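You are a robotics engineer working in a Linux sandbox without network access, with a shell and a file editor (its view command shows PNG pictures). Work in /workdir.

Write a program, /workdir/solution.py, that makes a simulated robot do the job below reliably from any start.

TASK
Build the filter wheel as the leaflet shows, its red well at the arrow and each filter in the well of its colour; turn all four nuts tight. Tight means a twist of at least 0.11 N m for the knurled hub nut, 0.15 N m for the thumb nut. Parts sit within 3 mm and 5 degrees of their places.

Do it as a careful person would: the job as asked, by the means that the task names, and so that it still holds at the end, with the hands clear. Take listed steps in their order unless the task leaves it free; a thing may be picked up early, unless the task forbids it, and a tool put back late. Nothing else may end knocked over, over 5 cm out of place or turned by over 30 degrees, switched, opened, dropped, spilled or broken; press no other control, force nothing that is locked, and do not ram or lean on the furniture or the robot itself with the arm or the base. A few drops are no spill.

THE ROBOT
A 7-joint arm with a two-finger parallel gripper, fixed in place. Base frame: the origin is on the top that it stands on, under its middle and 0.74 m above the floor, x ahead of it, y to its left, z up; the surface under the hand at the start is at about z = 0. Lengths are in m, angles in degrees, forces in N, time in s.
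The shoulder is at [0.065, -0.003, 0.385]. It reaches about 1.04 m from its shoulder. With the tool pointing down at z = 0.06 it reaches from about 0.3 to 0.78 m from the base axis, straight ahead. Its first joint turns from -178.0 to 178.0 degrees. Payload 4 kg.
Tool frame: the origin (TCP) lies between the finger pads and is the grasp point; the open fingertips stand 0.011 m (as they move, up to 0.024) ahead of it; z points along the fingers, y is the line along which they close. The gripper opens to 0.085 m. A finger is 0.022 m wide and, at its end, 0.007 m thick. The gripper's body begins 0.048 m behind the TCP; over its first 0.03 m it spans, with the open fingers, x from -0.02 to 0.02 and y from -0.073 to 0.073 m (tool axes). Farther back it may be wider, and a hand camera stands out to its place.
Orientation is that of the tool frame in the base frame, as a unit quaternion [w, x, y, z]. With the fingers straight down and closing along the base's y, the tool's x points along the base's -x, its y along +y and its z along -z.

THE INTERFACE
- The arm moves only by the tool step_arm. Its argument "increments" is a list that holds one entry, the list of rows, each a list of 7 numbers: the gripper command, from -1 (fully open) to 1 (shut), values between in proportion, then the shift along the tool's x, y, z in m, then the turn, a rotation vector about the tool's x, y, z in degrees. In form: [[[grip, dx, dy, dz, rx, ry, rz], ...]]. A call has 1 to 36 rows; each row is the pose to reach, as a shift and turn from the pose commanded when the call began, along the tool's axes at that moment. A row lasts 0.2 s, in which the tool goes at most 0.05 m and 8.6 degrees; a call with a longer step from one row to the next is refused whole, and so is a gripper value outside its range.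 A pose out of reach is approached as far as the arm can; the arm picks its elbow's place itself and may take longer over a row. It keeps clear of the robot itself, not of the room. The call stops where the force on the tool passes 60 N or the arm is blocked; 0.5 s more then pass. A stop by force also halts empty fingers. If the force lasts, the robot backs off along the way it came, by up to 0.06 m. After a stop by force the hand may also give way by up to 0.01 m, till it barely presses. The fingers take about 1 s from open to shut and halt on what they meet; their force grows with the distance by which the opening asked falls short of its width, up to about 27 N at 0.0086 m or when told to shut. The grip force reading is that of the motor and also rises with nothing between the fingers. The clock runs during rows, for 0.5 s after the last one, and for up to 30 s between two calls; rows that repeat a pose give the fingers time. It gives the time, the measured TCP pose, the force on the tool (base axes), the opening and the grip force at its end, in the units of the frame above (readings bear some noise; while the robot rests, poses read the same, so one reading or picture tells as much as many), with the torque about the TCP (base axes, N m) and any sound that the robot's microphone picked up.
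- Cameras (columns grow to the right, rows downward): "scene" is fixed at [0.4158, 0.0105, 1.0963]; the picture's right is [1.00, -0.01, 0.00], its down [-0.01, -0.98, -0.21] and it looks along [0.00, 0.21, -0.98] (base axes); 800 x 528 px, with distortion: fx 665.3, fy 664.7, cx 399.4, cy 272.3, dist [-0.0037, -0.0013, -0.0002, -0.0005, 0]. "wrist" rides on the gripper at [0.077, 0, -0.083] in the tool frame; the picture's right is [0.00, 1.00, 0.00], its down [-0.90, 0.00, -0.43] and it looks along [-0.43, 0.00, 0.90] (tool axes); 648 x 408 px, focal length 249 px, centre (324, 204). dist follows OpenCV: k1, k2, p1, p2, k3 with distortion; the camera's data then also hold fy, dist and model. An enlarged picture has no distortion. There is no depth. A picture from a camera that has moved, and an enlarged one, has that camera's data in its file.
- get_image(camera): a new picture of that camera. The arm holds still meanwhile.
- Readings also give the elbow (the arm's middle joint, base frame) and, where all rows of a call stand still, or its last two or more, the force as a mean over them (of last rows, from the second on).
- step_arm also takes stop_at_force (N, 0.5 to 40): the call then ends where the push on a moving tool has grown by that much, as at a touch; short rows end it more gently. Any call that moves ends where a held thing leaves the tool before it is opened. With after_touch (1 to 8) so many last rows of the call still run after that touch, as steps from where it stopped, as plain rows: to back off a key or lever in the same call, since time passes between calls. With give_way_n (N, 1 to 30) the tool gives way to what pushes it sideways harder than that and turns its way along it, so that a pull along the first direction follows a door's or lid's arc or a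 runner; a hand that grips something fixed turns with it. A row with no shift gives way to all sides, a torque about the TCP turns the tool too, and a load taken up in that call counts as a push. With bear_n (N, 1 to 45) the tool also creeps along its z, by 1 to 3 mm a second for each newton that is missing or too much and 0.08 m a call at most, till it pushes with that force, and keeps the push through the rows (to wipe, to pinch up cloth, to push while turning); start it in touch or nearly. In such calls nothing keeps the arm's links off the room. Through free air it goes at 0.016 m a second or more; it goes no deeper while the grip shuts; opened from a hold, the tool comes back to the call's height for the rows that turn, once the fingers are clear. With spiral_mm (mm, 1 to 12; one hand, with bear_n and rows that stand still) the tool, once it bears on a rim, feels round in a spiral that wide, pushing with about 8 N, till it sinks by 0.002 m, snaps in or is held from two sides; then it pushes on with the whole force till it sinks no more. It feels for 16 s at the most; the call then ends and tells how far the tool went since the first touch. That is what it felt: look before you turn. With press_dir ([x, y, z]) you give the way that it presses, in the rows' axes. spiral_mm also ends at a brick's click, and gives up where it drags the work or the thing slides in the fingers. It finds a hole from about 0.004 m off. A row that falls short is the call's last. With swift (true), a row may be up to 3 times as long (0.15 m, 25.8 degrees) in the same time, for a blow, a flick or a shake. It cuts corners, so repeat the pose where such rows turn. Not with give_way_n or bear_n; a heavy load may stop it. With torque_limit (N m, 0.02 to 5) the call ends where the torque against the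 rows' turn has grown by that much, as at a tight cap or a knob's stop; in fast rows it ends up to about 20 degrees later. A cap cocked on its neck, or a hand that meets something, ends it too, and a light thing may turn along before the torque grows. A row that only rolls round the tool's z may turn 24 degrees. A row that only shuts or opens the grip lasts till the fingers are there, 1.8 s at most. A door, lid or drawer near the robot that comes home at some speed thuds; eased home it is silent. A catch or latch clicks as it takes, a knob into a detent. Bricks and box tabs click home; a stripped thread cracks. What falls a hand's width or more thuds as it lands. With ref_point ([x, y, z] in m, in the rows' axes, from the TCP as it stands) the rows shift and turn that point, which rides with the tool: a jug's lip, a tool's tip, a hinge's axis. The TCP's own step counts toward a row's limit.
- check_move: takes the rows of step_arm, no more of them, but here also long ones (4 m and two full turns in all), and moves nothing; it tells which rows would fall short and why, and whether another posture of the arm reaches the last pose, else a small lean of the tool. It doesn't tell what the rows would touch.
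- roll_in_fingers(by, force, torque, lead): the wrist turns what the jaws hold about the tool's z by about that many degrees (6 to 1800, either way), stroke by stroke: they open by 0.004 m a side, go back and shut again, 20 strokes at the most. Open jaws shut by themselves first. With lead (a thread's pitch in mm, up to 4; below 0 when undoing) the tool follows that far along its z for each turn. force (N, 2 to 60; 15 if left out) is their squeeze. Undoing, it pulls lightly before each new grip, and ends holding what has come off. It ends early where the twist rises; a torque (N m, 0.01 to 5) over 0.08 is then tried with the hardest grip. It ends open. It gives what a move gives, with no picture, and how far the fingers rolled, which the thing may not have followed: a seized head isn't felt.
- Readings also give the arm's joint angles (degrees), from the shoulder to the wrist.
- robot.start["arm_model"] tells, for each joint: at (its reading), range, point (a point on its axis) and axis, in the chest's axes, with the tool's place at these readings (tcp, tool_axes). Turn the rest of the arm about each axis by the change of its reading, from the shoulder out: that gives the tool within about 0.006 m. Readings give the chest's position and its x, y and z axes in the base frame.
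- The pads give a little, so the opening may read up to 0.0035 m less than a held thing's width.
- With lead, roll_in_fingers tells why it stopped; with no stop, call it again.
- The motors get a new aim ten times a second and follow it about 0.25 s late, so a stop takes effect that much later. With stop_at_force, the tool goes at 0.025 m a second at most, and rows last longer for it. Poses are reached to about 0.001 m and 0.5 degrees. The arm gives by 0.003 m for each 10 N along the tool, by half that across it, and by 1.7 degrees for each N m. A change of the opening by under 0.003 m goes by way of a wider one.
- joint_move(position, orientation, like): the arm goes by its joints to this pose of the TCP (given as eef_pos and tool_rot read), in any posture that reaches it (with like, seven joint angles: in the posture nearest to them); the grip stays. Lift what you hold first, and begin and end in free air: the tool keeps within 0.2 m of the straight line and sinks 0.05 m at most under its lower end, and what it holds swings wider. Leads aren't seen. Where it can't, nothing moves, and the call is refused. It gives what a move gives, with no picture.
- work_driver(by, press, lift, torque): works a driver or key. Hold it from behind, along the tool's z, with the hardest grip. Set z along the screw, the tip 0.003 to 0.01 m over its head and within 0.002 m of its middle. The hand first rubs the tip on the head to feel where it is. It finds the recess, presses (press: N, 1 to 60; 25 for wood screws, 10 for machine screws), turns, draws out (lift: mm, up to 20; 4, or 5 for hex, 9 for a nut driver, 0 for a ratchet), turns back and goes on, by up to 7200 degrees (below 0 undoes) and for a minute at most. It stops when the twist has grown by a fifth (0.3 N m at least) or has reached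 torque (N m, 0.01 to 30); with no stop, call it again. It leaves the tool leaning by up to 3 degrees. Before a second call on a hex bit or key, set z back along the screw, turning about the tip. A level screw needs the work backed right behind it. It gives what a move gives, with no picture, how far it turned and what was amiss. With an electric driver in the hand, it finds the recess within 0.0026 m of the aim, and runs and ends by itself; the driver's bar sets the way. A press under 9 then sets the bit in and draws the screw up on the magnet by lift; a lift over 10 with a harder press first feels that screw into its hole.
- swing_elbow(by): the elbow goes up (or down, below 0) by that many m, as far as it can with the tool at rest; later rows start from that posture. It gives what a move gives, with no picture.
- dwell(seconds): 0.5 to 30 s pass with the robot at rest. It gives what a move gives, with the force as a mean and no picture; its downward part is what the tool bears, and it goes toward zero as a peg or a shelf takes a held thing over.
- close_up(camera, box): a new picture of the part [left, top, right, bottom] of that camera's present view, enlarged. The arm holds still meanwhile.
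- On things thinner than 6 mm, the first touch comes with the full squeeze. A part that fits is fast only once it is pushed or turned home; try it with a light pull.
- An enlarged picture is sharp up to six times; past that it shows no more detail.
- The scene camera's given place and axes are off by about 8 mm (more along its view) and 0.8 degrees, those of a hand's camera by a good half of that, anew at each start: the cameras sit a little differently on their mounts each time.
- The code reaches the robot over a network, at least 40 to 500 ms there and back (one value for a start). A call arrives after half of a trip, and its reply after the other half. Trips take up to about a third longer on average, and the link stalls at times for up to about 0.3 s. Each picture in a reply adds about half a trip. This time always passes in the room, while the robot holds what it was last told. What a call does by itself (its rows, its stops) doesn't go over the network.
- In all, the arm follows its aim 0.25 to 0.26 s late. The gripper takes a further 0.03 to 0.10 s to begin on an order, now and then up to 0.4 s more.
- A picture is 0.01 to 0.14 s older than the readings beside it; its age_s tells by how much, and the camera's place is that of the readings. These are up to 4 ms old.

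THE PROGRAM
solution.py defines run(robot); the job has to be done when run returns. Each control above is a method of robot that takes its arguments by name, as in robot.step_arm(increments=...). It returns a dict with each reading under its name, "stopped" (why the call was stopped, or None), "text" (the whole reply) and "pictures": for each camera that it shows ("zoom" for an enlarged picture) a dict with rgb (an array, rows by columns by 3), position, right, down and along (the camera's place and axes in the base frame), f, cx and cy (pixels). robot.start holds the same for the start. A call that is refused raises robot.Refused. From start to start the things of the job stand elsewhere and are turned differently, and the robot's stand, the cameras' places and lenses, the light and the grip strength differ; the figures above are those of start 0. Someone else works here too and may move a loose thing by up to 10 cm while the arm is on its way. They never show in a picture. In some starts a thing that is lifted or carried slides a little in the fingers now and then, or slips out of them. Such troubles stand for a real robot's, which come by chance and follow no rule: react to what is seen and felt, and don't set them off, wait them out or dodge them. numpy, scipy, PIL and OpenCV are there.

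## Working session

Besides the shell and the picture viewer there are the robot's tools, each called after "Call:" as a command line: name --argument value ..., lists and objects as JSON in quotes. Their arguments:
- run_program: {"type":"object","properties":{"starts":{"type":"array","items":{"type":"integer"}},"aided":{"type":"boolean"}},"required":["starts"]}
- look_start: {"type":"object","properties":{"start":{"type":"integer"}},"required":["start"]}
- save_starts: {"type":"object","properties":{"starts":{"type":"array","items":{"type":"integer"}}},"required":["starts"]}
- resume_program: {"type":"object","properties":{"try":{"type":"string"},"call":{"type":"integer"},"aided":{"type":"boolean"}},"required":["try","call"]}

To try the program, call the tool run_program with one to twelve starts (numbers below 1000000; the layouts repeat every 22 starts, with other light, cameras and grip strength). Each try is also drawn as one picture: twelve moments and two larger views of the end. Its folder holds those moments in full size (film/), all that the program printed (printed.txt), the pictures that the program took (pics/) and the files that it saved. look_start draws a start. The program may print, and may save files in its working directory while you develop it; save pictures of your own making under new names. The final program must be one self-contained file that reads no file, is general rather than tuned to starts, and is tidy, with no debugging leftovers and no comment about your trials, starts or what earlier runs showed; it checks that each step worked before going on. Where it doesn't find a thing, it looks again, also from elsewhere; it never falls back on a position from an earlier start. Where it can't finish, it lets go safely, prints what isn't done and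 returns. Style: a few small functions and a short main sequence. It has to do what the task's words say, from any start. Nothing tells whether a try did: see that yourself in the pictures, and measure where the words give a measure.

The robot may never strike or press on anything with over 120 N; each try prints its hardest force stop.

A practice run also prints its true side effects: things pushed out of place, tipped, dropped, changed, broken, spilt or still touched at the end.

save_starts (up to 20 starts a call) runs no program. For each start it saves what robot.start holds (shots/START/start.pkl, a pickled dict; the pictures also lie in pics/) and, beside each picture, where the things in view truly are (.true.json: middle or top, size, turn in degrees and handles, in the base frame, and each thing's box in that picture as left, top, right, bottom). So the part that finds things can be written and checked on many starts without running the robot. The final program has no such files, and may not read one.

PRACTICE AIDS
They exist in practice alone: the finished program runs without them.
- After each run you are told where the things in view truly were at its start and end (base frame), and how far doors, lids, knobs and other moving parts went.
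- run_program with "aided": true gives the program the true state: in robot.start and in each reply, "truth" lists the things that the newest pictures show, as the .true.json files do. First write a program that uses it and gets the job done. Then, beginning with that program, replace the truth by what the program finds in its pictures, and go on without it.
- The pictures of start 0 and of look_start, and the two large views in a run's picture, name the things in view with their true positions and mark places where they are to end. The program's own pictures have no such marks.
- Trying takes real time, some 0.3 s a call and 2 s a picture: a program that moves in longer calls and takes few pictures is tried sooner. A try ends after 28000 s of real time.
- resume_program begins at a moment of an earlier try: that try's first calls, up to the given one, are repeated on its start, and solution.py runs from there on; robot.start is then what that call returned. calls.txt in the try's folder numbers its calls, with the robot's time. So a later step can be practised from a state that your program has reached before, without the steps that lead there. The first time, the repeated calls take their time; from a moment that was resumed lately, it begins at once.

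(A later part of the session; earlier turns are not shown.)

```bash
cd /workdir; cat src/b_vision.py
```

```text
# ------------------------------------------------------------------ pictures

class Picture:
    """An undistorted picture and the pose of its camera."""

    def __init__(self, raw, position, mount=np.zeros(6)):
        self.rgb = raw['rgb'].astype(np.float32)
        self.focal, self.centre = raw['f'], np.array([raw['cx'], raw['cy']]) - 0.5
        axes = np.stack([raw['right'], raw['down'], raw['along']], 1)
        self.given = np.array(position, float), Rotation.from_matrix(axes).as_matrix()
        self.tensor = None
        self.correct(mount)

    def correct(self, mount):
        """Applies the camera's mounting error: a shift and a turn (radians) in its own axes."""
        position, axes = self.given
        self.position = position + axes @ mount[:3]
        self.axes = axes @ Rotation.from_rotvec(mount[3:6]).as_matrix()

    def project(self, points):
        local = (points - self.position) @ self.axes
        return local[..., :2] / np.maximum(local[..., 2:], 1e-3) * self.focal + self.centre

    def on_level(self, pixels, z):
        rays = np.insert((np.asarray(pixels) - self.centre) / self.focal, 2, 1, -1) @ self.axes.T
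        return self.position + rays * (z - self.position[2]) / np.minimum(rays[..., 2:], -0.1)

    def shows(self, points, border=3):
        pixels = self.project(points)
        return np.all((pixels > border) & (pixels < np.array(self.rgb.shape[1::-1]) - border), -1)

    def sample(self, points, image=None):
        return lookup(self.rgb if image is None else image, self.project(points))

    def pixel_size(self, point):
        return np.linalg.norm(point - self.position) / self.focal

    def normals(self, points, directions):
        step = self.project(points + 0.1 * MM * directions) - self.project(points)
        step /= np.linalg.norm(step, axis=-1, keepdims=True) + 1e-12
        return step[..., ::-1] * [1, -1]

    def edge_score(self, points, directions):
        """From 0 to 1: how well the picture's edges follow these ones."""
        if self.tensor is None:
            self.tensor = edge_tensor(self.rgb, 1.0)
        n, t = self.normals(points, directions), self.sample(points, self.tensor)
        agree = t[..., 0] * (n[..., 0] ** 2 - n[..., 1] ** 2) + t[..., 1] * 2 * n[..., 0] * n[..., 1]
        return agree.mean(-1)

    def nearest_edges(self, points, directions, reach):
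        """The strongest edge within reach of each point: its pixel, its normal and a weight."""
        pixels, normals = self.project(points), self.normals(points, directions)
        size = self.pixel_size(points.mean(0))
        offsets = span(0, max(2, reach / size) + 1, 0.25)
        across = pixels[:, None] + offsets[:, None] * normals[:, None]
        along = normals[:, None, ::-1] * [1, -1]
        profile = np.mean([lookup(self.rgb, across + k * along) for k in (-1, 0, 1)], 0)
        slope = np.linalg.norm(ndimage.gaussian_filter1d(profile, 3, axis=1, order=1), axis=2) * 4
        peak = slope[:, 1:-1].argmax(1) + 1
        before, top, after = (slope[np.arange(len(peak)), peak + k] for k in (-1, 0, 1))
        shift = offsets[peak] + np.clip(0.125 * (after - before) / np.maximum(2 * top - before - after, 1e-6), -0.2, 0.2)
        found = (peak > 3) & (peak < len(offsets) - 4) & (top > 2.5) & self.shows(points)
        return pixels + shift[:, None] * normals, normals, found * size / MM

    def blue_only(self):
        """The same view with nothing but how much bluer than red each pixel is."""
        other = copy.copy(self)
        other.rgb = np.dstack([0.3 * (self.rgb[..., 2] - self.rgb[..., 0])] * 3)
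        return other


def lookup(image, pixels):
    """The image's values at these pixels, 0 outside it."""
    flat = np.clip(pixels.reshape(-1, 2), -9, 9999).astype(np.float32)
    padded = np.resize(flat, (len(flat) // 1024 + 1, 1024, 2))
    values = cv2.remap(image, padded, None, cv2.INTER_LINEAR)
    return values.reshape((-1,) + image.shape[2:])[:len(flat)].reshape(pixels.shape[:-1] + image.shape[2:])


def edge_tensor(rgb, blur):
    """Cosine and sine of twice each pixel's edge normal, faded out where the contrast is faint."""
    image = cv2.GaussianBlur(np.log(rgb + 40), (0, 0), blur)
    gx, gy = cv2.Sobel(image, -1, 1, 0) / 8, cv2.Sobel(image, -1, 0, 1) / 8
    xx, xy, yy = (gx * gx).sum(2), (gx * gy).sum(2), (gy * gy).sum(2)
    return np.dstack([xx - yy, 2 * xy]) / (cv2.dilate(xx + yy, np.ones((3, 3))) * 0.8 + 0.02 ** 2)[..., None]


def fit(pictures, model, guess, scale, reaches):
    """Refines the parameters of model(parameters, picture) -> edges till these lie on the pictures' edges.

    Gives the parameters, and for each edge point whether a picture's edge runs through it.
    """
    values = np.array(guess, float)
    for reach in reaches:
        seen = [picture.nearest_edges(*model(values, picture), reach) for picture in pictures]

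        def misses(trial):
            parts = []
            for picture, (pixels, normals, weights) in zip(pictures, seen):
                points = model(trial, picture)[0]
                parts.append(((picture.project(points) - pixels) * normals).sum(1) * weights)
            return np.concatenate(parts + [0.02 * (trial - guess) / scale])

        result = least_squares(misses, values, loss='cauchy', f_scale=reach / MM / 4, x_scale=scale, max_nfev=15)
        values = result.x
    used = np.concatenate([weights for _, _, weights in seen]) > 0
    return values, used & (np.abs(result.fun[:len(used)]) < 0.5)


# ------------------------------------------------------------------ finding things

@dataclass(eq=False)
class Thing:
    kind: str
    pose: np.ndarray    # x, y, yaw
    colour: str
    score: float


def colour_name(samples, table):
    """Names the colour of a face from its samples, balanced against the table's grey."""
    shade = np.median(samples.reshape(-1, 3), 0) / np.maximum(table, 1)
    hue, saturation, value = cv2.cvtColor(np.float32([[shade]]), cv2.COLOR_RGB2HSV)[0, 0]
    if saturation < 0.3 or value < 0.25:
        return 'black' if value < 0.5 else 'white'
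    names = ('red', 'orange', 'yellow', 'green', 'blue', 'purple', 'red')
    return names[np.searchsorted([15, 35, 80, 180, 250, 325], hue)]


def table_colour(picture, point):
    around = joined(ring(point * [1, 1, 0], radius) for radius in (0.025, 0.05, 0.08, 0.11))[0]
    samples = picture.sample(around[picture.shows(around)])
    grey = samples[np.ptp(samples, axis=1) < 0.3 * samples.max(1, initial=1)]
    bright = grey[grey.sum(1) >= np.median(grey.sum(1))] if len(grey) else np.full((1, 3), 170.0)
    return np.median(bright, 0)


def ring_kernels(radius, step):
    """Two kernels that sum an edge tensor round a circle."""
    offsets = span(0, radius + 3 * step, step)
    x, y = np.meshgrid(offsets, offsets)
    weight = np.exp(-0.5 * ((np.hypot(x, y) - radius) / (0.6 * step)) ** 2)
    angle = 2 * np.arctan2(y, x)
    return np.float32([np.cos(angle), np.sin(angle)]) * weight / weight.sum()


def well_place(colour):
    return WELL_CIRCLE * unit(WELL_ANGLES[colour])


def part_edges(kind):
    """The edges that a part shows from any side, in its own frame."""
    edges = [ring(UP * z * MM, radius * MM) for radius, z in KINDS[kind].rings]
    if kind == 'wheel':
        edges += [ring(well_place(colour) + UP * 9.3 * MM, 19.3 * MM, 24) for colour in WELL_ANGLES]
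    if kind == 'cover':
        edges += [ring(SENSOR * [1, 1, 0] + UP * 12 * MM, radius * MM) for radius in (16, 12.5)]
    return joined(edges)


def flank_edges(picture, point, radius, height):
    """The two sides of an upright cylinder as this picture sees them."""
    across = radius * unit(bearing(picture.position - point) + 90)
    return joined(line(point + side, point + side + UP * height, 12) for side in (across, -across))


def wheel_yaw(picture, point, z=9.3 * MM):
    """The wheel's yaw, from the colours of the rings round its wells."""
    tints = {'red': (2, -1, -1), 'yellow': (1, 1, -2), 'green': (-1, 2, -1), 'blue': (-1.5, -0.5, 2), 'purple': (1, -2, 1)}
    points = joined(ring(well_place(colour) + UP * z, 17.4 * MM, 16) for colour in tints)[0]
    wanted = np.repeat(list(tints.values()), 16, 0)
    return best_of(lambda poses: (picture.sample(placed(points, poses)) * wanted).sum((1, 2)),
                   [point[0]], [point[1]], np.arange(-180, 180, 1.5))[0][2]


def examine(picture, name, point, score):
    """Checks a ring pattern against the rest of that kind's looks. Gives the Thing, or None."""
    kind, pose = KINDS[name], point.copy()
    face = ring(point + UP * kind.face[1] * MM, kind.face[0] * MM)[0]
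    if not picture.shows(face).all():
        return None
    table = table_colour(picture, point)
    colour = colour_name(picture.sample(face), table)
    if colour not in kind.colours:
        return None
    if name == 'wheel':
        pose[2] = wheel_yaw(picture, point)
    if name in KEYED:
        yaws = span(pose[2], 3 if name == 'wheel' else 180, 1)
        pose, score = best_of(lambda poses: picture.edge_score(*edges_at(part_edges(name), poses)),
                              [point[0]], [point[1]], yaws)
    if name == 'cell':
        score -= 0.4 * max(0, *(picture.edge_score(*ring(point + UP * 12 * MM, bore * MM)) for bore in (3.7, 7)))
    if name == 'spacer':
        score = 0.7 * score + 0.3 * picture.edge_score(*flank_edges(picture, point, 8 * MM, 30 * MM))
    if name == 'thumb nut' and colour == 'white':
        rim = ring(point + UP * 9 * MM, 11.5 * MM)[0]
        rim = rim[np.argsort(apart(rim, picture.position))[:10]]
        if colour_name(picture.sample(rim), table) not in ('yellow', 'orange'):
            return None
    return Thing(name, pose, colour, float(score))


def find_parts(picture, middle, half, names=tuple(KINDS), step=1.0 * MM):
    """All that looks like a part of these kinds within a square of the table."""
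    corners = picture.on_level(np.array([[0, 0], [0, 1], [1, 0], [1, 1]]) * picture.rgb.shape[1::-1], 0.01)
    low = np.maximum(corners.min(0)[:2], middle[:2] - half)
    high = np.minimum(corners.max(0)[:2], middle[:2] + half)
    if np.any(high - low < 0.03):
        return []
    x, y = np.meshgrid(np.arange(low[0], high[0], step), np.arange(low[1], high[1], step))
    ground = np.dstack([x, y, 0 * x])
    smooth = cv2.GaussianBlur(picture.rgb, (0, 0), 0.4 * step / picture.pixel_size(ground.mean((0, 1))))
    tensors, things = {}, []
    for name in names:
        rings, score = KINDS[name].rings, 0
        for radius, z in rings:
            if z not in tensors:
                tensors[z] = edge_tensor(picture.sample(ground + UP * z * MM, smooth), 0.6)
            for plane, kernel in zip(cv2.split(tensors[z]), ring_kernels(radius * MM, step)):
                score = score + cv2.filter2D(plane, -1, kernel, borderType=cv2.BORDER_CONSTANT) / len(rings)
        peaks = (score > 0.3) & (score == cv2.dilate(score, np.ones((15, 15))))
        things += [examine(picture, name, point, value) for point, value in zip(ground[peaks], score[peaks])]
    return [thing for thing in things if thing and thing.score > 0.33]


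def distinct(things):
    """Keeps the best reading of each spot; a large part wins over the rings that it bears."""
    kept = []
    for thing in sorted(things, key=lambda t: -t.score - 0.3 * (t.kind in KEYED and t.score > 0.45)):
        if all(apart(thing.pose, other.pose) > 0.9 * MM * (KINDS[other.kind].radius + 8) for other in kept):
            kept.append(thing)
    return kept


def base_edges(picture, pose):
    """The sensor's rim and the top edges of the plate, but for those whose side faces the camera."""
    eye = turned(picture.position - pose * [1, 1, 0], -pose[2]) - BASE_MIDDLE
    edges = [ring(SENSOR, 11.8 * MM)]
    for axis in (0, 1):
        for sign in (-1, 1):
            if sign * eye[axis] < BASE_HALF[axis]:
                middle = BASE_MIDDLE + UP * BASE_TOP + sign * BASE_HALF[axis] * np.eye(3)[axis]
                edges.append(line(middle - 0.08 * np.eye(3)[1 - axis], middle + 0.08 * np.eye(3)[1 - axis], 30))
    return joined(edges)


def blueness(picture):
    red, green, blue = cv2.split(picture.rgb)
    return (blue - red) / (blue + red + 30)


def find_base(picture, middle, half, yaw=None, step=2 * MM):
    """The base's pose from its blue plate, or None. The dark sensor tells which way it faces, unless a yaw is known."""
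    x, y = np.meshgrid(span(middle[0], half, step), span(middle[1], half, step))
    blue = blueness(picture)
    mask = np.uint8(picture.sample(np.dstack([x, y, 0 * x + BASE_TOP]), blue) > 0.38)
    for outline in cv2.findContours(mask, cv2.RETR_EXTERNAL, cv2.CHAIN_APPROX_NONE)[0]:
        (column, row), sides, angle = cv2.minAreaRect(outline)
        if all(abs(side * step - 0.192) < 0.016 for side in sides):
            centre = np.array([x[0, 0] + column * step, y[0, 0] + row * step, 0])
            poses = np.array([centre - turned(BASE_MIDDLE, turn) + UP * turn for turn in wrap(angle + np.arange(4) * 90)])
            if yaw is not None:
                return poses[np.argmin(np.abs(wrap(poses[:, 2] - yaw)))]
            sensor = picture.sample(placed(ring(SENSOR, 7 * MM)[0], poses), blue).mean(1)
            if np.sort(sensor)[0] < 0.7 * np.sort(sensor)[2]:
                return poses[np.argmin(sensor)]
    return None


def on_board(across, up):
    """Points of the leaflet's board, in a frame at the middle of its foot with y to the back."""
    across, up = np.broadcast_arrays(across, up)
    lean = np.radians(BOARD_LEAN)
    return np.stack([across, up * np.sin(lean), up * np.cos(lean) + 4 * MM], -1).reshape(-1, 3)


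def find_leaflet(picture, base):
    """The pose of the leaflet's board: a printed rectangle with plain surroundings, facing the base."""
    grey = np.log(picture.rgb.min(2) + 40)
    busy = cv2.GaussianBlur(np.float32(cv2.morphologyEx(grey, cv2.MORPH_GRADIENT, np.ones((3, 3))) > 0.2), (0, 0), 2)
    half = BOARD_WIDTH / 2
    inside = on_board(*np.meshgrid(np.linspace(0.02 - half, half - 0.02, 13), np.linspace(0.02, 0.26, 9)))
    around = np.concatenate([on_board(np.linspace(-half, half, 20), -0.02)]
                            + [on_board(side * (half + 0.02), np.linspace(0, 0.28, 10)) for side in (-1, 1)])

    def poses_of(grid):
        return base * [1, 1, 0] + grid[:, :1] * unit(grid[:, 2]) + grid[:, 1:2] * unit(grid[:, 2] + 90) + grid[:, 2:] * UP

    def printed(grid):
        poses = poses_of(grid)
        return picture.sample(placed(inside, poses), busy).mean(1) - picture.sample(placed(around, poses), busy).mean(1)

    rough = poses_of(best_of(printed, span(0, 0.24, 0.02), span(0.3, 0.18, 0.015), np.arange(-180, 180, 5))[0][None])[0]
    outline = joined([line(*on_board([-half, half], 0), 40)]
                     + [line(*on_board(across, [0, 0.27]), 16) for across in (-half, half)])
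    return best_of(lambda poses: picture.edge_score(*edges_at(outline, poses)),
                   span(rough[0], 0.05, 3 * MM), span(rough[1], 0.05, 3 * MM), span(rough[2], 15, 0.8))


def behind_board(picture, leaflet, point):
    """Whether the line of sight to a point of the table passes through the leaflet."""
    half = BOARD_WIDTH / 2 + 0.005
    corners = placed(on_board([-half, half, half, -half], [0, 0, BOARD_LENGTH, BOARD_LENGTH]), leaflet)
    shadow = picture.position + (corners - picture.position) * picture.position[2] / np.maximum(
        picture.position[2] - corners[:, 2:], 0.01)
    return cv2.pointPolygonTest(np.float32(shadow[:, :2]), tuple(point[:2].tolist()), False) > 0


def calibrate(pictures, base):
    """From several views of the base: the hand camera's mounting error, the base's pose and the table's level."""
    edges = {picture.blue_only(): base_edges(picture, base) for picture in pictures}

    def model(values, picture):
        picture.correct(values[:6])
        points, directions = edges_at(edges[picture], values[6:9])
        return points + UP * values[9], directions

    values, matched = fit(list(edges), model, np.r_[np.zeros(6), base, 0], np.r_[[MM] * 8, 0.3, 0.2 * MM],
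                            np.array([14, 10, 6, 3, 1.5, 0.8, 0.5]) * MM)
    return values[:6], values[6:9], values[9], matched.mean()


def refine(picture, edges, pose, reaches=(2.0, 1.0, 0.6)):
    """The pose (x, y, yaw) at which these edges lie best on the picture's, and which of their points do."""
    return fit([picture], lambda values, _: edges_at(edges, values), pose, np.array([MM, MM, 1]), np.array(reaches) * MM)


def refine_base(picture, guess):
    """The base's exact pose, or None where too little of its outline matches, lengthwise or crosswise."""
    edges = base_edges(picture, guess)
    pose, matched = refine(picture.blue_only(), edges, guess, (6, 3, 1.5, 0.7))
    support = (edges[1][matched, :2] ** 2).sum(0)
    log('  base', (pose - guess) * [1e3, 1e3, 1], support)
    return pose if support.min() > 14 else None
```

```bash
cd /workdir; cat src/c_arm.py; cat src/z_debug.py
```

```text
# ------------------------------------------------------------------ the arm

SHOULDER = np.array([0.06, 0, 0.385])
WRIST_BACK = 0.3095
CAMERA = np.array([0.0769, 0, -0.083])
CAMERA_PITCH = 25.5
FULL_OPENING = 0.0853
WIDE_VIEW = (133, 0, 515, 240)
BASE_VIEW = (70, 0, 578, 320)


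class Setback(Exception):
    """A step that didn't work this time."""


class Unfinished(Exception):
    """A step that can't be done."""


@dataclass(frozen=True, eq=False)
class Pose:
    """A tool pose: the camera's side faces the heading, and a tilt leans the fingers that way."""
    point: np.ndarray
    heading: float
    tilt: float = 0.0

    @property
    def axes(self):
        c, s = np.cos(np.radians(self.tilt)), np.sin(np.radians(self.tilt))
        return turned([[c, 0, s], [0, -1, 0], [s, 0, -c]], self.heading).T

    @property
    def polar(self):
        """Radius and azimuth about the first joint, height, the wrist's turn from straight out, tilt."""
        azimuth = bearing(self.point - SHOULDER)
        return np.array([apart(self.point, SHOULDER), azimuth, self.point[2], wrap(self.heading - azimuth), self.tilt])

    @staticmethod
    def from_polar(radius, azimuth, height, turn, tilt):
        return Pose(SHOULDER * [1, 1, 0] + radius * unit(azimuth) + UP * height, azimuth + turn, tilt)

    def shifted(self, by):
        return Pose(self.point + by, self.heading, self.tilt)

    def at_height(self, z):
        return self.shifted(UP * (z - self.point[2]))

    def in_reach(self):
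        stretch = np.linalg.norm(self.point - WRIST_BACK * self.axes[:, 2] - SHOULDER)
        return 0.25 < stretch < 0.728 and abs(self.polar[3]) < 160


def path(polars, step):
    """Poses from the first polar pose through the others, at most one step apart."""
    poses = []
    for a, b in zip(polars, polars[1:]):
        d = b - a
        length = np.linalg.norm([d[0], np.radians(d[1]) * max(a[0], b[0]), d[2]])
        count = int(np.ceil(max(length / step, np.hypot(d[1] + d[3], d[4]) / 8, 0.1)))
        poses += [Pose.from_polar(*(a + d * k / count)) for k in range(1, count + 1)]
    return poses


def tip_ahead(opening):
    """How far the fingertips stand ahead of the TCP at this opening."""
    return np.sqrt(0.0575 ** 2 - (0.037 - (FULL_OPENING - opening) / 2) ** 2) - 0.033


def hand_points(opening):
    """Points on the outside of the fingers, the gripper, its camera and the wrist, in the tool frame."""
    half, tip = opening / 2 / MM, tip_ahead(opening) / MM
    sections = [(11, half, tip), (11, half + 7, tip), (11, half + 9, tip - 15), (12, half + 13, tip - 30),
                (16, half + 22, tip - 40), (20, half + 30, tip - 50), (20, 68, -60), (20, 68, -90)]
    fingers = [(k * x, side * y, z) for x, y, z in sections for k in (-1, -0.5, 0, 0.5, 1) for side in (-1, 1)]
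    boxes = [(x, side * y, z) for x, y, z in [(-57, 17, -80), (-57, 17, -118), (65, 15, -76), (92, 15, -76),
                                              (99, 15, -105), (78, 48, -128), (78, 48, -168)] for side in (-1, 0, 1)]
    body = [ring(UP * z, radius, 12)[0] for z, radius in [(-80, 40), (-130, 40), (-200, 45), (-260, 55), (-320, 60)]]
    return np.concatenate([fingers, boxes, *body]) * MM


@dataclass(eq=False)
class Held:
    """A part in the fingers."""
    thing: Thing
    offset: np.ndarray      # of its foot, in the tool frame
    yaw: float              # from the tool's heading
    tilt: float             # of the tool, when the part is upright
    mark: np.ndarray = None     # where the hand camera saw it as it was gripped

    def pose_for(self, foot, heading):
        """The tool pose that has the part upright with its foot at this point."""
        pose = Pose(foot, heading, self.tilt)
        return pose.shifted(-pose.axes @ self.offset)

    def outline(self):
        if self.thing.kind == 'cover':
            corners = COVER_MIDDLE + np.array([[-1, -1, 0], [1, -1, 0], [1, 1, 0], [-1, 1, 0]]) * np.r_[COVER_HALF, 0]
            rim = joined(line(corners[i - 1], corners[i], 12) for i in range(4))[0]
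        else:
            rim = ring(np.zeros(3), KINDS[self.thing.kind].radius * MM, 16)[0]
        points = np.concatenate([rim, rim / 2, rim + UP * 4 * MM])
        return self.offset + turned(points, self.yaw) @ Pose(UP, 0, self.tilt).axes


class Arm:
    """The robot's controls, in a frame whose z is zero on the table."""

    def __init__(self, robot):
        self.robot = robot
        self.opening, self.held = FULL_OPENING, None
        self.level, self.mount, self.scene_shift = 0.0, np.zeros(6), np.zeros(3)
        self.note(robot.start)

    def note(self, reply):
        self.reply, self.width = reply, reply['width']
        self.axes = Rotation.from_quat(np.roll(reply['tool_rot'], -1)).as_matrix()
        self.pose = Pose(np.array(reply['eef_pos']) - UP * self.level, bearing(self.axes[:, 0]),
                         np.degrees(np.arcsin(self.axes[2, 0])))
        self.polar = self.pose.polar
        roll = reply['joint angles'][4] + reply['joint angles'][6]
        self.polar[3] = roll + wrap(self.polar[3] - roll)
        return reply

    def shape(self):
        """Points on the hand and on what it holds, in the tool frame."""
        hand = hand_points(max(self.width, self.opening))
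        return np.concatenate([hand, self.held.outline()]) if self.held else hand

    def foot(self):
        """Where the middle of the held part's underside is."""
        return self.pose.point + self.axes @ self.held.offset

    def rows(self, poses):
        grip = float(np.clip(1 - 2 * self.opening / FULL_OPENING, -1, 1))
        return [[[grip, *map(float, (pose.point - self.pose.point) @ self.axes),
                  *map(float, Rotation.from_matrix(self.axes.T @ pose.axes).as_rotvec(degrees=True))] for pose in poses]]

    def steps(self, waypoints, step=0.04):
        return path([self.polar] + [pose.polar for pose in waypoints], step)

    def play(self, poses, **options):
        """Runs through the poses. Gives the reason for a stop, or None."""
        for first in range(0, len(poses), 36):
            reply = self.note(self.robot.step_arm(increments=self.rows(poses[first:first + 36]), **options))
            if reply['stopped']:
                return reply['stopped']
        return None

    def move(self, *waypoints, step=0.04):
        """A move through free air."""
        poses = self.steps(waypoints, step)
        stopped = self.play(poses + poses[-1:])
        if stopped or np.linalg.norm(self.pose.point - waypoints[-1].point) > 6 * MM:
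            raise Setback(f'a move ended short ({stopped})')

    def settle(self, pose):
        """Comes to a pose close by as exactly as the arm can."""
        for _ in range(4):
            self.move(pose)
            log('    settle', (self.pose.point - pose.point) * 1e3)
            if apart(self.pose.point, pose.point) < 0.35 * MM:
                return

    def feel(self, pose, force, step=2 * MM):
        """Moves slowly toward a pose and stops at a touch. Tells whether it touched."""
        stopped = self.play(self.steps([pose], step), stop_at_force=force)
        if stopped and 'force' not in stopped:
            raise Setback(stopped)
        return stopped is not None

    def work_in(self):
        """Bears down on a rim and feels round for the hole."""
        self.play([self.pose] * 3, bear_n=10, spiral_mm=4)
        log('  spiral', self.reply['text'].split('\n')[-3:])

    def set_fingers(self, opening):
        self.opening = opening
        grip = self.rows([self.pose])[0][0][0]
        self.note(self.robot.step_arm(increments=[[[grip, 0, 0, 0, 0, 0, 0]] * 2]))

    def can_follow(self, waypoints):
        poses = self.steps(waypoints)
        picks = np.unique(np.linspace(0, len(poses) - 1, 30).round().astype(int))
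        return 'every row is in reach' in self.robot.check_move(increments=self.rows([poses[i] for i in picks]))['text']

    def wrist_picture(self, box=WIDE_VIEW):
        raw = self.robot.close_up(camera='wrist', box=[int(round(edge)) for edge in box])['pictures']['zoom']
        return Picture(raw, self.pose.point + self.axes @ CAMERA, self.mount)

    def wrist_zoom(self, point, half):
        """An enlarged picture of what lies within half of a point."""
        c, s = np.cos(np.radians(CAMERA_PITCH)), np.sin(np.radians(CAMERA_PITCH))
        axes = np.array([[0, -c, -s], [1, 0, 0], [0, -s, c]])
        local = ((point - self.pose.point) @ self.axes - CAMERA) @ axes - self.mount[:3]
        size = np.clip(249 * half / local[2], 34, 204) * np.array([324 / 204, 1])
        middle = np.clip(249 * local[:2] / local[2] + [324, 204], size, [648, 408] - size)
        return self.wrist_picture([*(middle - size), *(middle + size)])

    def scene_picture(self, box=(0, 0, 800, 528)):
        raw = self.robot.close_up(camera='scene', box=list(box))['pictures']['zoom']
        return Picture(raw, raw['position'] + self.scene_shift)



np.set_printoptions(precision=3, suppress=True, linewidth=200)
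DEBUG = True


def log(*a):
    with open('log.txt', 'a') as f:
        print(*[round(float(x), 4) if isinstance(x, (float, np.floating)) else x for x in a], file=f)


_print = print


def print(*a, **k):
    if 'file' not in k:
        log('>>>', *a)
    _print(*a, **k)
```

```bash
cd /workdir; cat src/d_table.py
```

```text
# ------------------------------------------------------------------ the table: what is where, and ways round it

ABOVE_POSTS = 0.088


def solid(point, radius, height, half=(0, 0), yaw=0):
    """An upright block with round corners that stands on the table."""
    return [point[0], point[1], yaw, half[0], half[1], radius, height]


def solids_of(thing):
    kind = KINDS[thing.kind]
    if thing.kind == 'cover':
        middle, small = placed(np.array([COVER_MIDDLE, SENSOR]), thing.pose)
        return [solid(thing.pose, 21 * MM, 18 * MM), solid(small, 16 * MM, 12 * MM),
                solid(middle, 0, 4 * MM, COVER_HALF, thing.pose[2])]
    return [solid(thing.pose, kind.radius * MM, kind.height * MM)]


class Table:
    """What is known of the work place."""

    def __init__(self):
        self.base = self.leaflet = None
        self.things = []    # the loose parts
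        self.fitted = []    # the tops of the parts on the base, in its frame

    def on_base(self, point):
        return np.all(np.abs(turned((point - self.base) * [1, 1, 0], -self.base[2]) - BASE_MIDDLE)[:2] < BASE_HALF)

    def solids(self, without=None):
        """All obstacles but the leaflet. Of the thing left out, only a cover's small ring counts."""
        found = [solid([0.008, 0.05], 0, 0.1, (0.11, 0.172)), solid(SHOULDER, 0.05, 0.45), solid([-0.03, 0.16], 0.04, 1),
                 solid(placed(BASE_MIDDLE, self.base), 0, BASE_TOP, BASE_HALF + MM, self.base[2]),
                 solid(self.base, 64 * MM, 72 * MM)] + [solid(post, 12 * MM, 72 * MM) for post in placed(POSTS, self.base)]
        for thing in self.things:
            found += solids_of(thing)[1:2] if thing is without else solids_of(thing)
        return np.array(found)

    def room(self, points, solids):
        """The least distance from these points to an obstacle."""
        points = points.reshape(-1, 3)
        offset = points[:, None, :2] - solids[:, :2]
        local = np.stack([(offset * unit(solids[:, 2] + turn)[:, :2]).sum(-1) for turn in (0, 90)], -1)
        excess = np.abs(local) - solids[:, 3:5]
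        beside = np.linalg.norm(np.maximum(excess, 0), axis=-1) + np.minimum(excess.max(-1), 0) - solids[:, 5]
        x, y, z = turned(points - self.leaflet * [1, 1, 0], -self.leaflet[2]).T
        lean = np.radians(BOARD_LEAN)
        board = np.max([np.abs(x) - BOARD_WIDTH / 2, z * np.sin(lean) - y * np.cos(lean), z - 0.26], 0) - 0.01
        return min(np.maximum(beside, points[:, 2:] - solids[:, 6]).min(), board.min(), (0.19 - y).min())

    def room_for(self, poses, shape, without=None):
        """The same for a shape that rides with the tool, through these poses."""
        points = np.array([pose.point + shape @ pose.axes.T for pose in poses])
        return self.room(points, self.solids(without)) if points[..., 2].min() > 0 else -1.0

    def is_loose(self, picture, thing):
        """False for what only looks like a loose part: a drawing on the leaflet or a part of the model."""
        top = thing.pose * [1, 1, 0] + UP * KINDS[thing.kind].height * MM
        return not (self.on_base(thing.pose) or behind_board(picture, self.leaflet, thing.pose) or any(
            apart(picture.on_level(picture.project(top), point[2]), placed(point, self.base)) < 0.012 for point in self.fitted))

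    def update(self, found):
        """Takes new sightings in the place of older ones at the same spots."""
        found = distinct(found)
        self.things = found + [old for old in self.things if all(
            apart(old.pose, new.pose) > (0.025 if old.kind == new.kind else 0.015) for new in found)]
        return found

    def candidates(self, kind, colour):
        return sorted((thing for thing in self.things if thing.kind == kind and colour in (None, thing.colour)),
                      key=lambda thing: -thing.score)


def route(arm, table, goal):
    """Waypoints to a goal in free air: straight if that is clear, else higher or nearer to the robot."""
    shape = arm.shape()
    here, there = arm.polar, goal.polar
    options = [[goal]]
    for height in (max(here[2], there[2]), ABOVE_POSTS + 0.05, 0.2, 0.32):
        options.append([arm.pose.at_height(height), goal.at_height(height), goal])
        for radius in (0.45, 0.33):
            inner = [Pose.from_polar(radius, end[1], height, np.clip(end[3], -150, 150), 0) for end in (here, there)]
            options += [inner + [goal], [arm.pose.at_height(height)] + inner + [goal.at_height(height), goal]]
    wanted = min(0.012, table.room_for([arm.pose, goal], shape) - 2 * MM)
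    for waypoints in options:
        poses = arm.steps(waypoints, 0.015)
        turning_back = next((i for i, pose in enumerate(poses) if pose.in_reach()), 0)
        if all(pose.in_reach() for pose in poses[turning_back:]) and table.room_for(poses, shape) > wanted:
            return waypoints
    return None


def travel(arm, table, goal):
    waypoints = route(arm, table, goal)
    if waypoints is None:
        raise Setback('no clear way there')
    arm.move(*waypoints)


def first_possible(arm, table, plans):
    """Of (cost, poses) pairs, the cheapest whose poses the arm can get to and run through; and the way there."""
    for _, poses in sorted(plans, key=lambda plan: plan[0])[:40]:
        waypoints = route(arm, table, poses[0])
        if waypoints and arm.can_follow(waypoints + poses[1:]):
            return poses, waypoints
    raise Setback('the arm finds no way to get there')


def viewpoint(point, heading, tilt, distance, off_centre=12):
    """The tool pose that has a point this far from the camera, a little above the picture's middle."""
    sight = Pose(point, heading, tilt - CAMERA_PITCH + off_centre).axes[:, 2]
    return Pose(point - distance * sight - Pose(point, heading, tilt).axes @ CAMERA, heading, tilt)


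def aim_camera(arm, table, point, distance, heading=None):
    """Brings the hand camera over a point, with the tool as upright and as near to this heading as it can be."""
    azimuth, shape, plans = bearing(point - SHOULDER), hand_points(FULL_OPENING), []
    for turn in range(-150, 151, 30):
        for tilt in (0, -12, 12, -24, 24, -36, 36, 48):
            for extra in (0, 0.05):
                pose = viewpoint(point, azimuth + turn, tilt, distance + extra)
                if pose.point[2] > 0.07 and pose.in_reach() and table.room_for([pose], shape) > 0.02:
                    swing = abs(turn - wrap((azimuth if heading is None else heading) - azimuth))
                    plans.append((abs(tilt) + swing / 10 + extra * 200, [pose]))
    if not arm.held:
        arm.opening = FULL_OPENING
    arm.move(*first_possible(arm, table, plans)[1])


def park(arm, azimuth):
    """Draws the hand up and in, and swings it to this azimuth."""
    here = arm.polar
    arm.move(Pose.from_polar(min(here[0], 0.6), here[1], max(here[2], 0.22), np.clip(here[3], -150, 150), here[4]),
             Pose.from_polar(0.36, here[1], 0.3, np.clip(here[3], -150, 150), 0), Pose.from_polar(0.36, azimuth, 0.3, 0, 0))


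def loose_parts(table, picture, middle, half):
    return [thing for thing in find_parts(picture, middle, half) if table.is_loose(picture, thing)]


def survey(arm, table):
    """Looks for loose parts with the scene camera, tile by tile."""
    tiles = [(left, top, left + 300, top + 198) for top in (0, 165, 330) for left in (0, 250, 500)]
    table.update([thing for tile in tiles for thing in loose_parts(table, arm.scene_picture(tile), table.base, 0.68)])


def glance(arm, table, point, half):
    """Looks for loose parts round a point with the hand camera."""
    return table.update(loose_parts(table, arm.wrist_picture(), point, half))


def get_bearings(arm, table):
    """Finds the base and the leaflet, and calibrates both cameras on the base."""
    for azimuth in (-45, -80, -10):
        park(arm, azimuth)
        overview = arm.scene_picture()
        rough = find_base(overview, SHOULDER + [0.3, 0.1, 0], 0.7)
        if rough is not None:
            leaflet, score = find_leaflet(overview, rough)
            if score > 0.5:
                break
    else:
        raise Setback('the base or the leaflet is not in sight')
    table.base, table.leaflet = rough, leaflet
    survey(arm, table)
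    azimuth, pictures = bearing(rough - SHOULDER), []
    for turn, tilt, distance, aside in ((0, 0, 0.33, 0), (0, 28, 0.27, 0), (-120, 0, 0.25, 0.04), (-40, 0, 0.22, -0.04),
                                        (110, 0, 0.23, 0.04), (0, -20, 0.27, 0)):
        pose = viewpoint(table.base * [1, 1, 0] + aside * unit(azimuth + turn + 90), azimuth + turn, tilt, distance, 8)
        if pose.in_reach() and route(arm, table, pose):
            travel(arm, table, pose)
            pictures.append(arm.wrist_picture(BASE_VIEW))
            if len(pictures) == 1:
                seen = find_base(pictures[0], table.base, 0.3)
                if seen is None:
                    raise Setback('the hand camera does not see the base')
                table.base = seen
    arm.mount, table.base, arm.level, agreement = calibrate(pictures, table.base)
    arm.note(arm.reply)
    log('calibration', arm.mount * 1e3, table.base, arm.level, agreement, len(pictures))
    if agreement < 0.7:
        raise Setback('the views of the base disagree')
    arm.scene_shift = (table.base - rough) * [1, 1, 0]
    table.leaflet = leaflet + arm.scene_shift
    for thing in table.things:
        thing.pose = thing.pose + arm.scene_shift
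```

```bash
cd /workdir; cat src/e_task.py
```

```text
# ------------------------------------------------------------------ picking up and setting down

SPARE_OPENING = 10 * MM


def grasp_pose(thing, heading, tilt):
    """The tool pose whose pads meet the part's sides, with the fingertips just clear of what lies below."""
    width, tips = np.array(KINDS[thing.kind].grip) * MM
    if tilt and thing.kind == 'cell':
        tips = 3 * MM
    sine, cosine = np.sin(np.radians(tilt)), np.cos(np.radians(tilt))
    middle = thing.pose * [1, 1, 0] + UP * tips + 11 * MM * (abs(sine) * UP + sine * cosine * unit(heading))
    return Pose(middle - tip_ahead(width) * Pose(middle, heading, tilt).axes[:, 2], heading, tilt)


def above(pose, height):
    """Where the tool comes from and goes to: straight up, or back along the fingers where they lean inward."""
    return pose.shifted(height * (UP if pose.tilt >= 0 else -pose.axes[:, 2]))


def grasp_plans(table, thing, tried):
    """Ways to grip a part, with their costs: upright, with room to spare and not tried before is best."""
    azimuth, plans = bearing(thing.pose - SHOULDER), []
    shape = hand_points(KINDS[thing.kind].grip[0] * MM + SPARE_OPENING)
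    for tilt in (0, -8, 10, -16, 20, -24, 30, -32, 40, 48, 55):
        for turn in range(-150, 151, 10) if tilt == 0 else range(-60, 61, 10):
            pose = grasp_pose(thing, azimuth + turn, tilt)
            sweep = [above(pose, height) for height in (0.06, 0.04, 0.02, 0.01, 0)]
            final_turn = wrap(pose.heading - thing.pose[2] + table.base[2] - bearing(table.base - SHOULDER))
            if not all(step.in_reach() for step in sweep) or thing.kind in KEYED and not tilt and abs(final_turn) > 140:
                continue
            room = table.room_for(sweep, shape, thing) / MM
            repeats = sum(abs(wrap(2 * (pose.heading - heading))) < 50 for heading in tried)
            if room > -2:
                cost = 30 * (tilt != 0) + abs(tilt) / 2 + abs(turn) / 30 + 15 * repeats - 8 * min(room, 3) - min(room, 12)
                plans.append((cost, [sweep[0], pose]))
    return plans


def confirm(arm, table, guess):
    """Looks at a sighting from close by. Gives the part with its exact pose, or None if it isn't there."""
    kind, top = guess.kind, UP * KINDS[guess.kind].height * MM
    plans = grasp_plans(table, guess, ())
    heading = min(plans, key=lambda plan: plan[0])[1][1].heading if plans else None
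    try:
        aim_camera(arm, table, guess.pose * [1, 1, 0] + top, 0.23 if kind in KEYED else 0.19, heading)
    finally:
        table.things.remove(guess)
    for thing in sorted(glance(arm, table, guess.pose, 0.16), key=lambda thing: apart(thing.pose, guess.pose)):
        if thing.kind == kind and (kind != 'cell' or thing.colour == guess.colour) and apart(thing.pose, guess.pose) < 0.03:
            half = 0.075 if kind == 'cover' else (KINDS[kind].radius + 12) * MM
            thing.pose, matched = refine(arm.wrist_zoom(thing.pose * [1, 1, 0] + top, half), part_edges(kind), thing.pose)
            log('located', kind, thing.colour, (guess.pose - thing.pose) * [1e3, 1e3, 1], thing.pose, thing.score, matched.mean())
            return thing
    log('NOT THERE', guess)
    return None


def looks(arm, table):
    """Ever wider searches, one after each yield: round the hand, by the scene camera, then patch by patch."""
    yield
    below = arm.pose.point * [1, 1, 0]
    patches = [Pose.from_polar(radius, bearing(table.base - SHOULDER) + side, 0, 0, 0).point
               for radius, sides in ((0.3, (35, 70, 0, -35)), (0.55, (-35, -12, 35, 55)), (0.78, (-5, -25))) for side in sides]
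    for patch in [below, None] + patches:
        log('SEARCH', patch)
        try:
            if patch is None:
                park(arm, -45)
                survey(arm, table)
            else:
                aim_camera(arm, table, patch, 0.34)
                glance(arm, table, patch, 0.24)
        except Setback:
            continue
        yield


def locate(arm, table, kind, colour):
    """Finds a loose part and measures its pose from close by."""
    for _ in looks(arm, table):
        for _ in range(4):
            for guess in table.candidates(kind, colour)[:1]:
                try:
                    thing = confirm(arm, table, guess)
                except Setback as trouble:
                    log('CANNOT LOOK', guess, trouble)
                    continue
                if thing:
                    return thing
    raise Unfinished('it is nowhere to be found')


def sight_held(arm):
    """Where the held part shows: its shift along the tool's x and y (mm) if it kept its height, and its pitch."""
    held, kind = arm.held, KINDS[arm.held.thing.kind]
    top = UP * kind.height * MM
    points, directions = (turned(part, arm.pose.heading + held.yaw) for part in part_edges(held.thing.kind))
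    middle = arm.foot() + Rotation.from_rotvec(arm.axes[:, 1] * (arm.pose.tilt - held.tilt), degrees=True).apply(top)
    picture = arm.wrist_zoom(middle, 0.06 if held.thing.kind in KEYED else (kind.radius + 8) * MM)

    def edges(x, y, pitch):
        turn = Rotation.from_rotvec(arm.axes[:, 1] * (pitch + arm.pose.tilt - held.tilt), degrees=True).as_matrix()
        return (points - top) @ turn.T + middle + arm.axes @ [x * MM, y * MM, 0], directions @ turn.T

    rough, score = best_of(lambda grid: np.array([picture.edge_score(*edges(*row)) for row in grid]),
                           span(0, 8, 0.4), span(0, 0.8, 0.4), span(0, 12, 4))
    values, matched = fit([picture], lambda values, _: edges(*values), rough, np.array([1, 1, 1.0]), [0.8 * MM, 0.6 * MM])
    log('  in hand', values, matched.mean(), rough, score, arm.width)
    return values


def still_held(arm):
    return abs(arm.width - (KINDS[arm.held.thing.kind].grip[0] - 1) * MM) < 3 * MM


def pick(arm, table, thing, tried):
    """Grips a part and lifts it."""
    kind = KINDS[thing.kind]
    arm.opening = kind.grip[0] * MM + SPARE_OPENING
    (start, pose), waypoints = first_possible(arm, table, grasp_plans(table, thing, tried))
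    arm.move(*waypoints, above(pose, (kind.height - kind.grip[1] + 8) * MM))
    if arm.feel(pose, 5, 4 * MM):
        tried.append(pose.heading)
        raise Setback('the fingers met something')
    arm.move(pose)
    arm.set_fingers(0)
    offset = (thing.pose * [1, 1, 0] - arm.pose.point) @ arm.axes * [1, 0, 1]
    arm.held = Held(thing, offset, thing.pose[2] - arm.pose.heading, pose.tilt)
    log('picked', pose.polar, 'err', (arm.pose.point - pose.point) * 1e3, 'width', arm.width)
    if still_held(arm):
        arm.held.mark = sight_held(arm)
    if arm.held.mark is None or abs(arm.held.mark[0]) > 4:
        arm.held = None
        tried.append(pose.heading)
        raise Setback('the fingers missed it')
    table.things.remove(thing)
    arm.move(start)


def set_down(arm, table):
    """Stands the held part on a free spot where the upright tool can grip it, and lets go."""
    held, shape = arm.held, arm.shape()
    wanted = (arm.foot() + table.base) / 2 if held.tilt else arm.foot()
    plans = []
    for radius in np.arange(0.33, 0.7, 0.03):
        for azimuth in span(bearing(wanted - SHOULDER), 40, 4):
            spot = Pose.from_polar(radius, azimuth, 0, 0, 0).point
            for turn in (0, -30, 30):
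                pose = held.pose_for(spot + UP * MM, azimuth + turn)
                if apart(spot, table.base) < 0.42 and pose.in_reach() and above(pose, 0.05).in_reach():
                    room = min(table.room_for([pose], shape), table.room(ring(spot + UP * MM, 0.015)[0], table.solids()))
                    if room > 4 * MM:
                        plans.append((apart(spot, wanted) - 12 * min(room, 0.025) + abs(turn) / 1000, [above(pose, 0.05), pose]))
    (start, pose), waypoints = first_possible(arm, table, plans)
    arm.move(*waypoints, above(pose, 0.015))
    touched = arm.feel(pose.shifted(-5 * MM * UP), 4, 1.5 * MM)
    log('set down', pose.polar, touched, arm.foot())
    let_go(arm, table)
    arm.move(start)


def let_go(arm, table):
    """Opens the fingers, and notes that the part is now loose below them."""
    thing = arm.held.thing
    thing.pose = np.r_[arm.foot()[:2], arm.pose.heading + arm.held.yaw]
    table.things.append(thing)
    arm.held = None
    arm.set_fingers(KINDS[thing.kind].grip[0] * MM + SPARE_OPENING)


def fetch(arm, table, step, tried):
    """Gets a part into the upright hand; one that takes a leaning grip is first moved to a handier spot."""
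    for _ in range(3):
        pick(arm, table, locate(arm, table, step.kind, step.colour), tried)
        if arm.held.tilt == 0:
            return
        set_down(arm, table)
    raise Setback('no upright grip')


# ------------------------------------------------------------------ building

@dataclass(frozen=True, eq=False)
class Step:
    """One part's way into the model, in the base's frame."""
    kind: str
    place: np.ndarray
    entry: float            # the height of its foot where it meets the post or the well
    stop: float             # where it comes to rest by itself
    seat: float             # where it is in the end
    colour: str = None
    torque: float = 0.0     # N m, for a nut

    @property
    def name(self):
        return f'{self.colour} {self.kind}' if self.colour else self.kind


def leaflet_steps():
    spindle, spindle_top, post_top = np.zeros(3), 69.3 * MM, 68 * MM
    return [Step('bush', spindle, spindle_top, BASE_TOP, BASE_TOP),
            Step('wheel', spindle, spindle_top, WHEEL_SEAT, WHEEL_SEAT),
            *(Step('cell', well_place(colour), 37.5 * MM, 31 * MM, 31 * MM, colour) for colour in CELL_COLOURS),
            Step('disc', spindle, spindle_top, 46 * MM, 46 * MM),
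            Step('hub nut', spindle, spindle_top, 65.5 * MM, 59.5 * MM, torque=0.18),
            *(Step('spacer', post, post_top, BASE_TOP, BASE_TOP) for post in POSTS),
            Step('cover', spindle, 71.5 * MM, 53.4 * MM, 53.4 * MM),
            *(Step('thumb nut', post, post_top, 64 * MM, 57.5 * MM, torque=0.22) for post in POSTS)]


def placing_heading(arm, table, step):
    """A keyed part sets the heading; else the fingers close round the wheel, clear of the neighbours."""
    azimuth = bearing(placed(step.place, table.base) - SHOULDER)
    if step.kind in KEYED:
        return table.base[2] - arm.held.yaw
    if step.kind in ('cell', 'spacer'):
        outward = table.base[2] + bearing(step.place)
        return outward if abs(wrap(outward - azimuth)) < 90 else outward + 180
    return azimuth


def measure_base(arm, table, heading):
    """Looks at the base from over its spindle and updates its pose. Gives the picture."""
    for height in (0.15, 0.24, 0.3):
        travel(arm, table, Pose(table.base * [1, 1, 0] + UP * height, heading))
        picture = arm.wrist_picture(BASE_VIEW)
        pose = refine_base(picture, table.base)
        if pose is None:
            rough = find_base(picture, table.base, 0.3, table.base[2])
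            pose = None if rough is None else refine_base(picture, rough)
        if pose is not None:
            moved, table.base = apart(pose, table.base), pose
            if moved < 0.01:
                return picture
    raise Setback('the base is not where it was')


def wheel_turn(picture, table):
    """By how much the mounted wheel's red well is off the arrow."""
    wells = joined(ring(well_place(colour) + UP * (WHEEL_SEAT + 9.3 * MM), 19.3 * MM) for colour in WELL_ANGLES)
    pose, _ = best_of(lambda poses: picture.edge_score(*edges_at(wells, poses)),
                      [table.base[0]], [table.base[1]], span(table.base[2], 12, 0.25))
    log('  wheel', pose[2] - table.base[2], _)
    return pose[2] - table.base[2]


def check_grip(arm):
    if not still_held(arm):
        raise Setback('it slipped out of the fingers')
    x, _, pitch = sight_held(arm) - arm.held.mark
    if abs(x) > 1.0 or abs(pitch) > (2.5 if arm.held.thing.kind in KEYED else 7):
        raise Setback('it slid in the fingers')


def lower_onto(arm, step):
    """Lowers the held part by feel till it rests. Tells whether that is as deep as it should go."""
    def down_to(height, force, pace):
        return arm.feel(arm.pose.shifted(UP * (height - arm.foot()[2])), force, pace)

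    for attempt in range(3):
        for height, force, pace in ((step.entry - 6 * MM, 5, MM), (step.stop + 4 * MM, 7, 3 * MM), (step.stop - 4 * MM, 5, MM)):
            height = max(height, step.stop - 4 * MM)
            if arm.foot()[2] > height + MM and down_to(height, force, pace):
                break
        else:
            log('  NO TOUCH', arm.foot()[2], arm.reply['contact_force'])
            return False
        log('  touch', (arm.foot()[2] - step.stop) * 1e3, arm.reply['contact_force'])
        if arm.foot()[2] < step.stop + (1.6 if step.torque else 2.5) * MM:
            return True
        if attempt < 2:
            arm.work_in()
    return False


def tighten(arm, step):
    """Runs a nut down its thread till the twist has risen to the step's torque."""
    rolled = 0
    for _ in range(6):
        reply = arm.note(arm.robot.roll_in_fingers(by=1800, torque=step.torque, lead=1.0))
        rolled += reply['fingers rolled']
        log('  roll', reply['fingers rolled'], reply['stopped'], arm.pose.point, [l for l in reply['text'].split('\n') if 'ound' in l])
        if reply['stopped']:
            break
    if 'torque asked' not in (reply['stopped'] or '') or rolled < 0.6 * 360 * (step.stop - step.seat) / MM:
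        raise Unfinished('the nut did not run down and come tight')


def is_seated(arm, table, step):
    """Whether the hand camera shows the part in its place."""
    kind = KINDS[step.kind]
    place = placed(step.place, table.base)
    picture = arm.wrist_zoom(place + UP * (step.seat + kind.height * MM), 0.075 if step.kind in KEYED else 0.04)
    edges = part_edges(step.kind)
    edges[0] += UP * step.seat
    pose, score = best_of(lambda poses: picture.edge_score(*edges_at(edges, poses)), span(place[0], 3 * MM, 0.4 * MM),
                          span(place[1], 3 * MM, 0.4 * MM), span(table.base[2], 4 * (step.kind in KEYED), 0.5))
    log('  seated', step.name, score, turned((pose - place) * [1e3, 1e3, 0], -arm.pose.heading)[:2], pose[2] - table.base[2])
    return score > 0.3


def put_in(arm, table, step):
    """Takes the held part to its place, seats it and lets go."""
    for _ in range(3):
        picture = measure_base(arm, table, placing_heading(arm, table, step))
        place = turned(step.place, wheel_turn(picture, table)) if step.kind == 'cell' else step.place
        over = arm.held.pose_for(placed(place, table.base) + UP * (step.entry + 4 * MM), placing_heading(arm, table, step))
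        hover = over.shifted(UP * (ABOVE_POSTS - 4 * MM - step.entry))
        arm.move(hover, over.shifted(UP * 4 * MM))
        check_grip(arm)
        arm.settle(over)
        if lower_onto(arm, step):
            break
        arm.move(arm.pose.at_height(hover.point[2]), step=0.01)
    else:
        raise Setback('it does not go in')
    arm.held = None
    if step.torque:
        tighten(arm, step)
    arm.set_fingers((KINDS[step.kind].grip[0] + 6) * MM)
    arm.move(arm.pose.at_height(0.14))


def recover(arm, table):
    """Brings the hand back up into free air, empty."""
    if arm.held and not still_held(arm):
        let_go(arm, table)
    if not arm.held:
        arm.set_fingers(max(arm.width + 6 * MM, arm.opening))
    if arm.pose.point[2] < 0.1:
        arm.move(above(arm.pose, 0.11 - arm.pose.point[2]), step=0.02)
    if arm.held:
        set_down(arm, table)


def carry_out(arm, table, step):
    tried = []
    for _ in range(12):
        try:
            recover(arm, table)
            fetch(arm, table, step, tried)
            put_in(arm, table, step)
            if is_seated(arm, table, step):
                table.fitted.append(step.place + UP * (step.seat + KINDS[step.kind].height * MM))
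                return
            print(f'{step.name}: not in its place')
        except Setback as trouble:
            print(f'{step.name}: {trouble}', arm.reply['t'], arm.pose.point, arm.width)
            if DEBUG:
                arm.scene_picture()
                arm.wrist_picture((0, 0, 648, 408))
    raise Unfinished('it failed again and again')


def run(robot):
    arm, table, steps = Arm(robot), Table(), leaflet_steps()
    try:
        get_bearings(arm, table)
        while steps:
            carry_out(arm, table, steps[0])
            steps.pop(0)
        print('The filter wheel is built.')
    except (Setback, Unfinished) as trouble:
        print(f'Stopped at the {steps[0].name}: {trouble}. Not done:', ', '.join(step.name for step in steps))
    recover(arm, table)
    if DEBUG:
        measure_base(arm, table, arm.polar[1])
    park(arm, -20)
```

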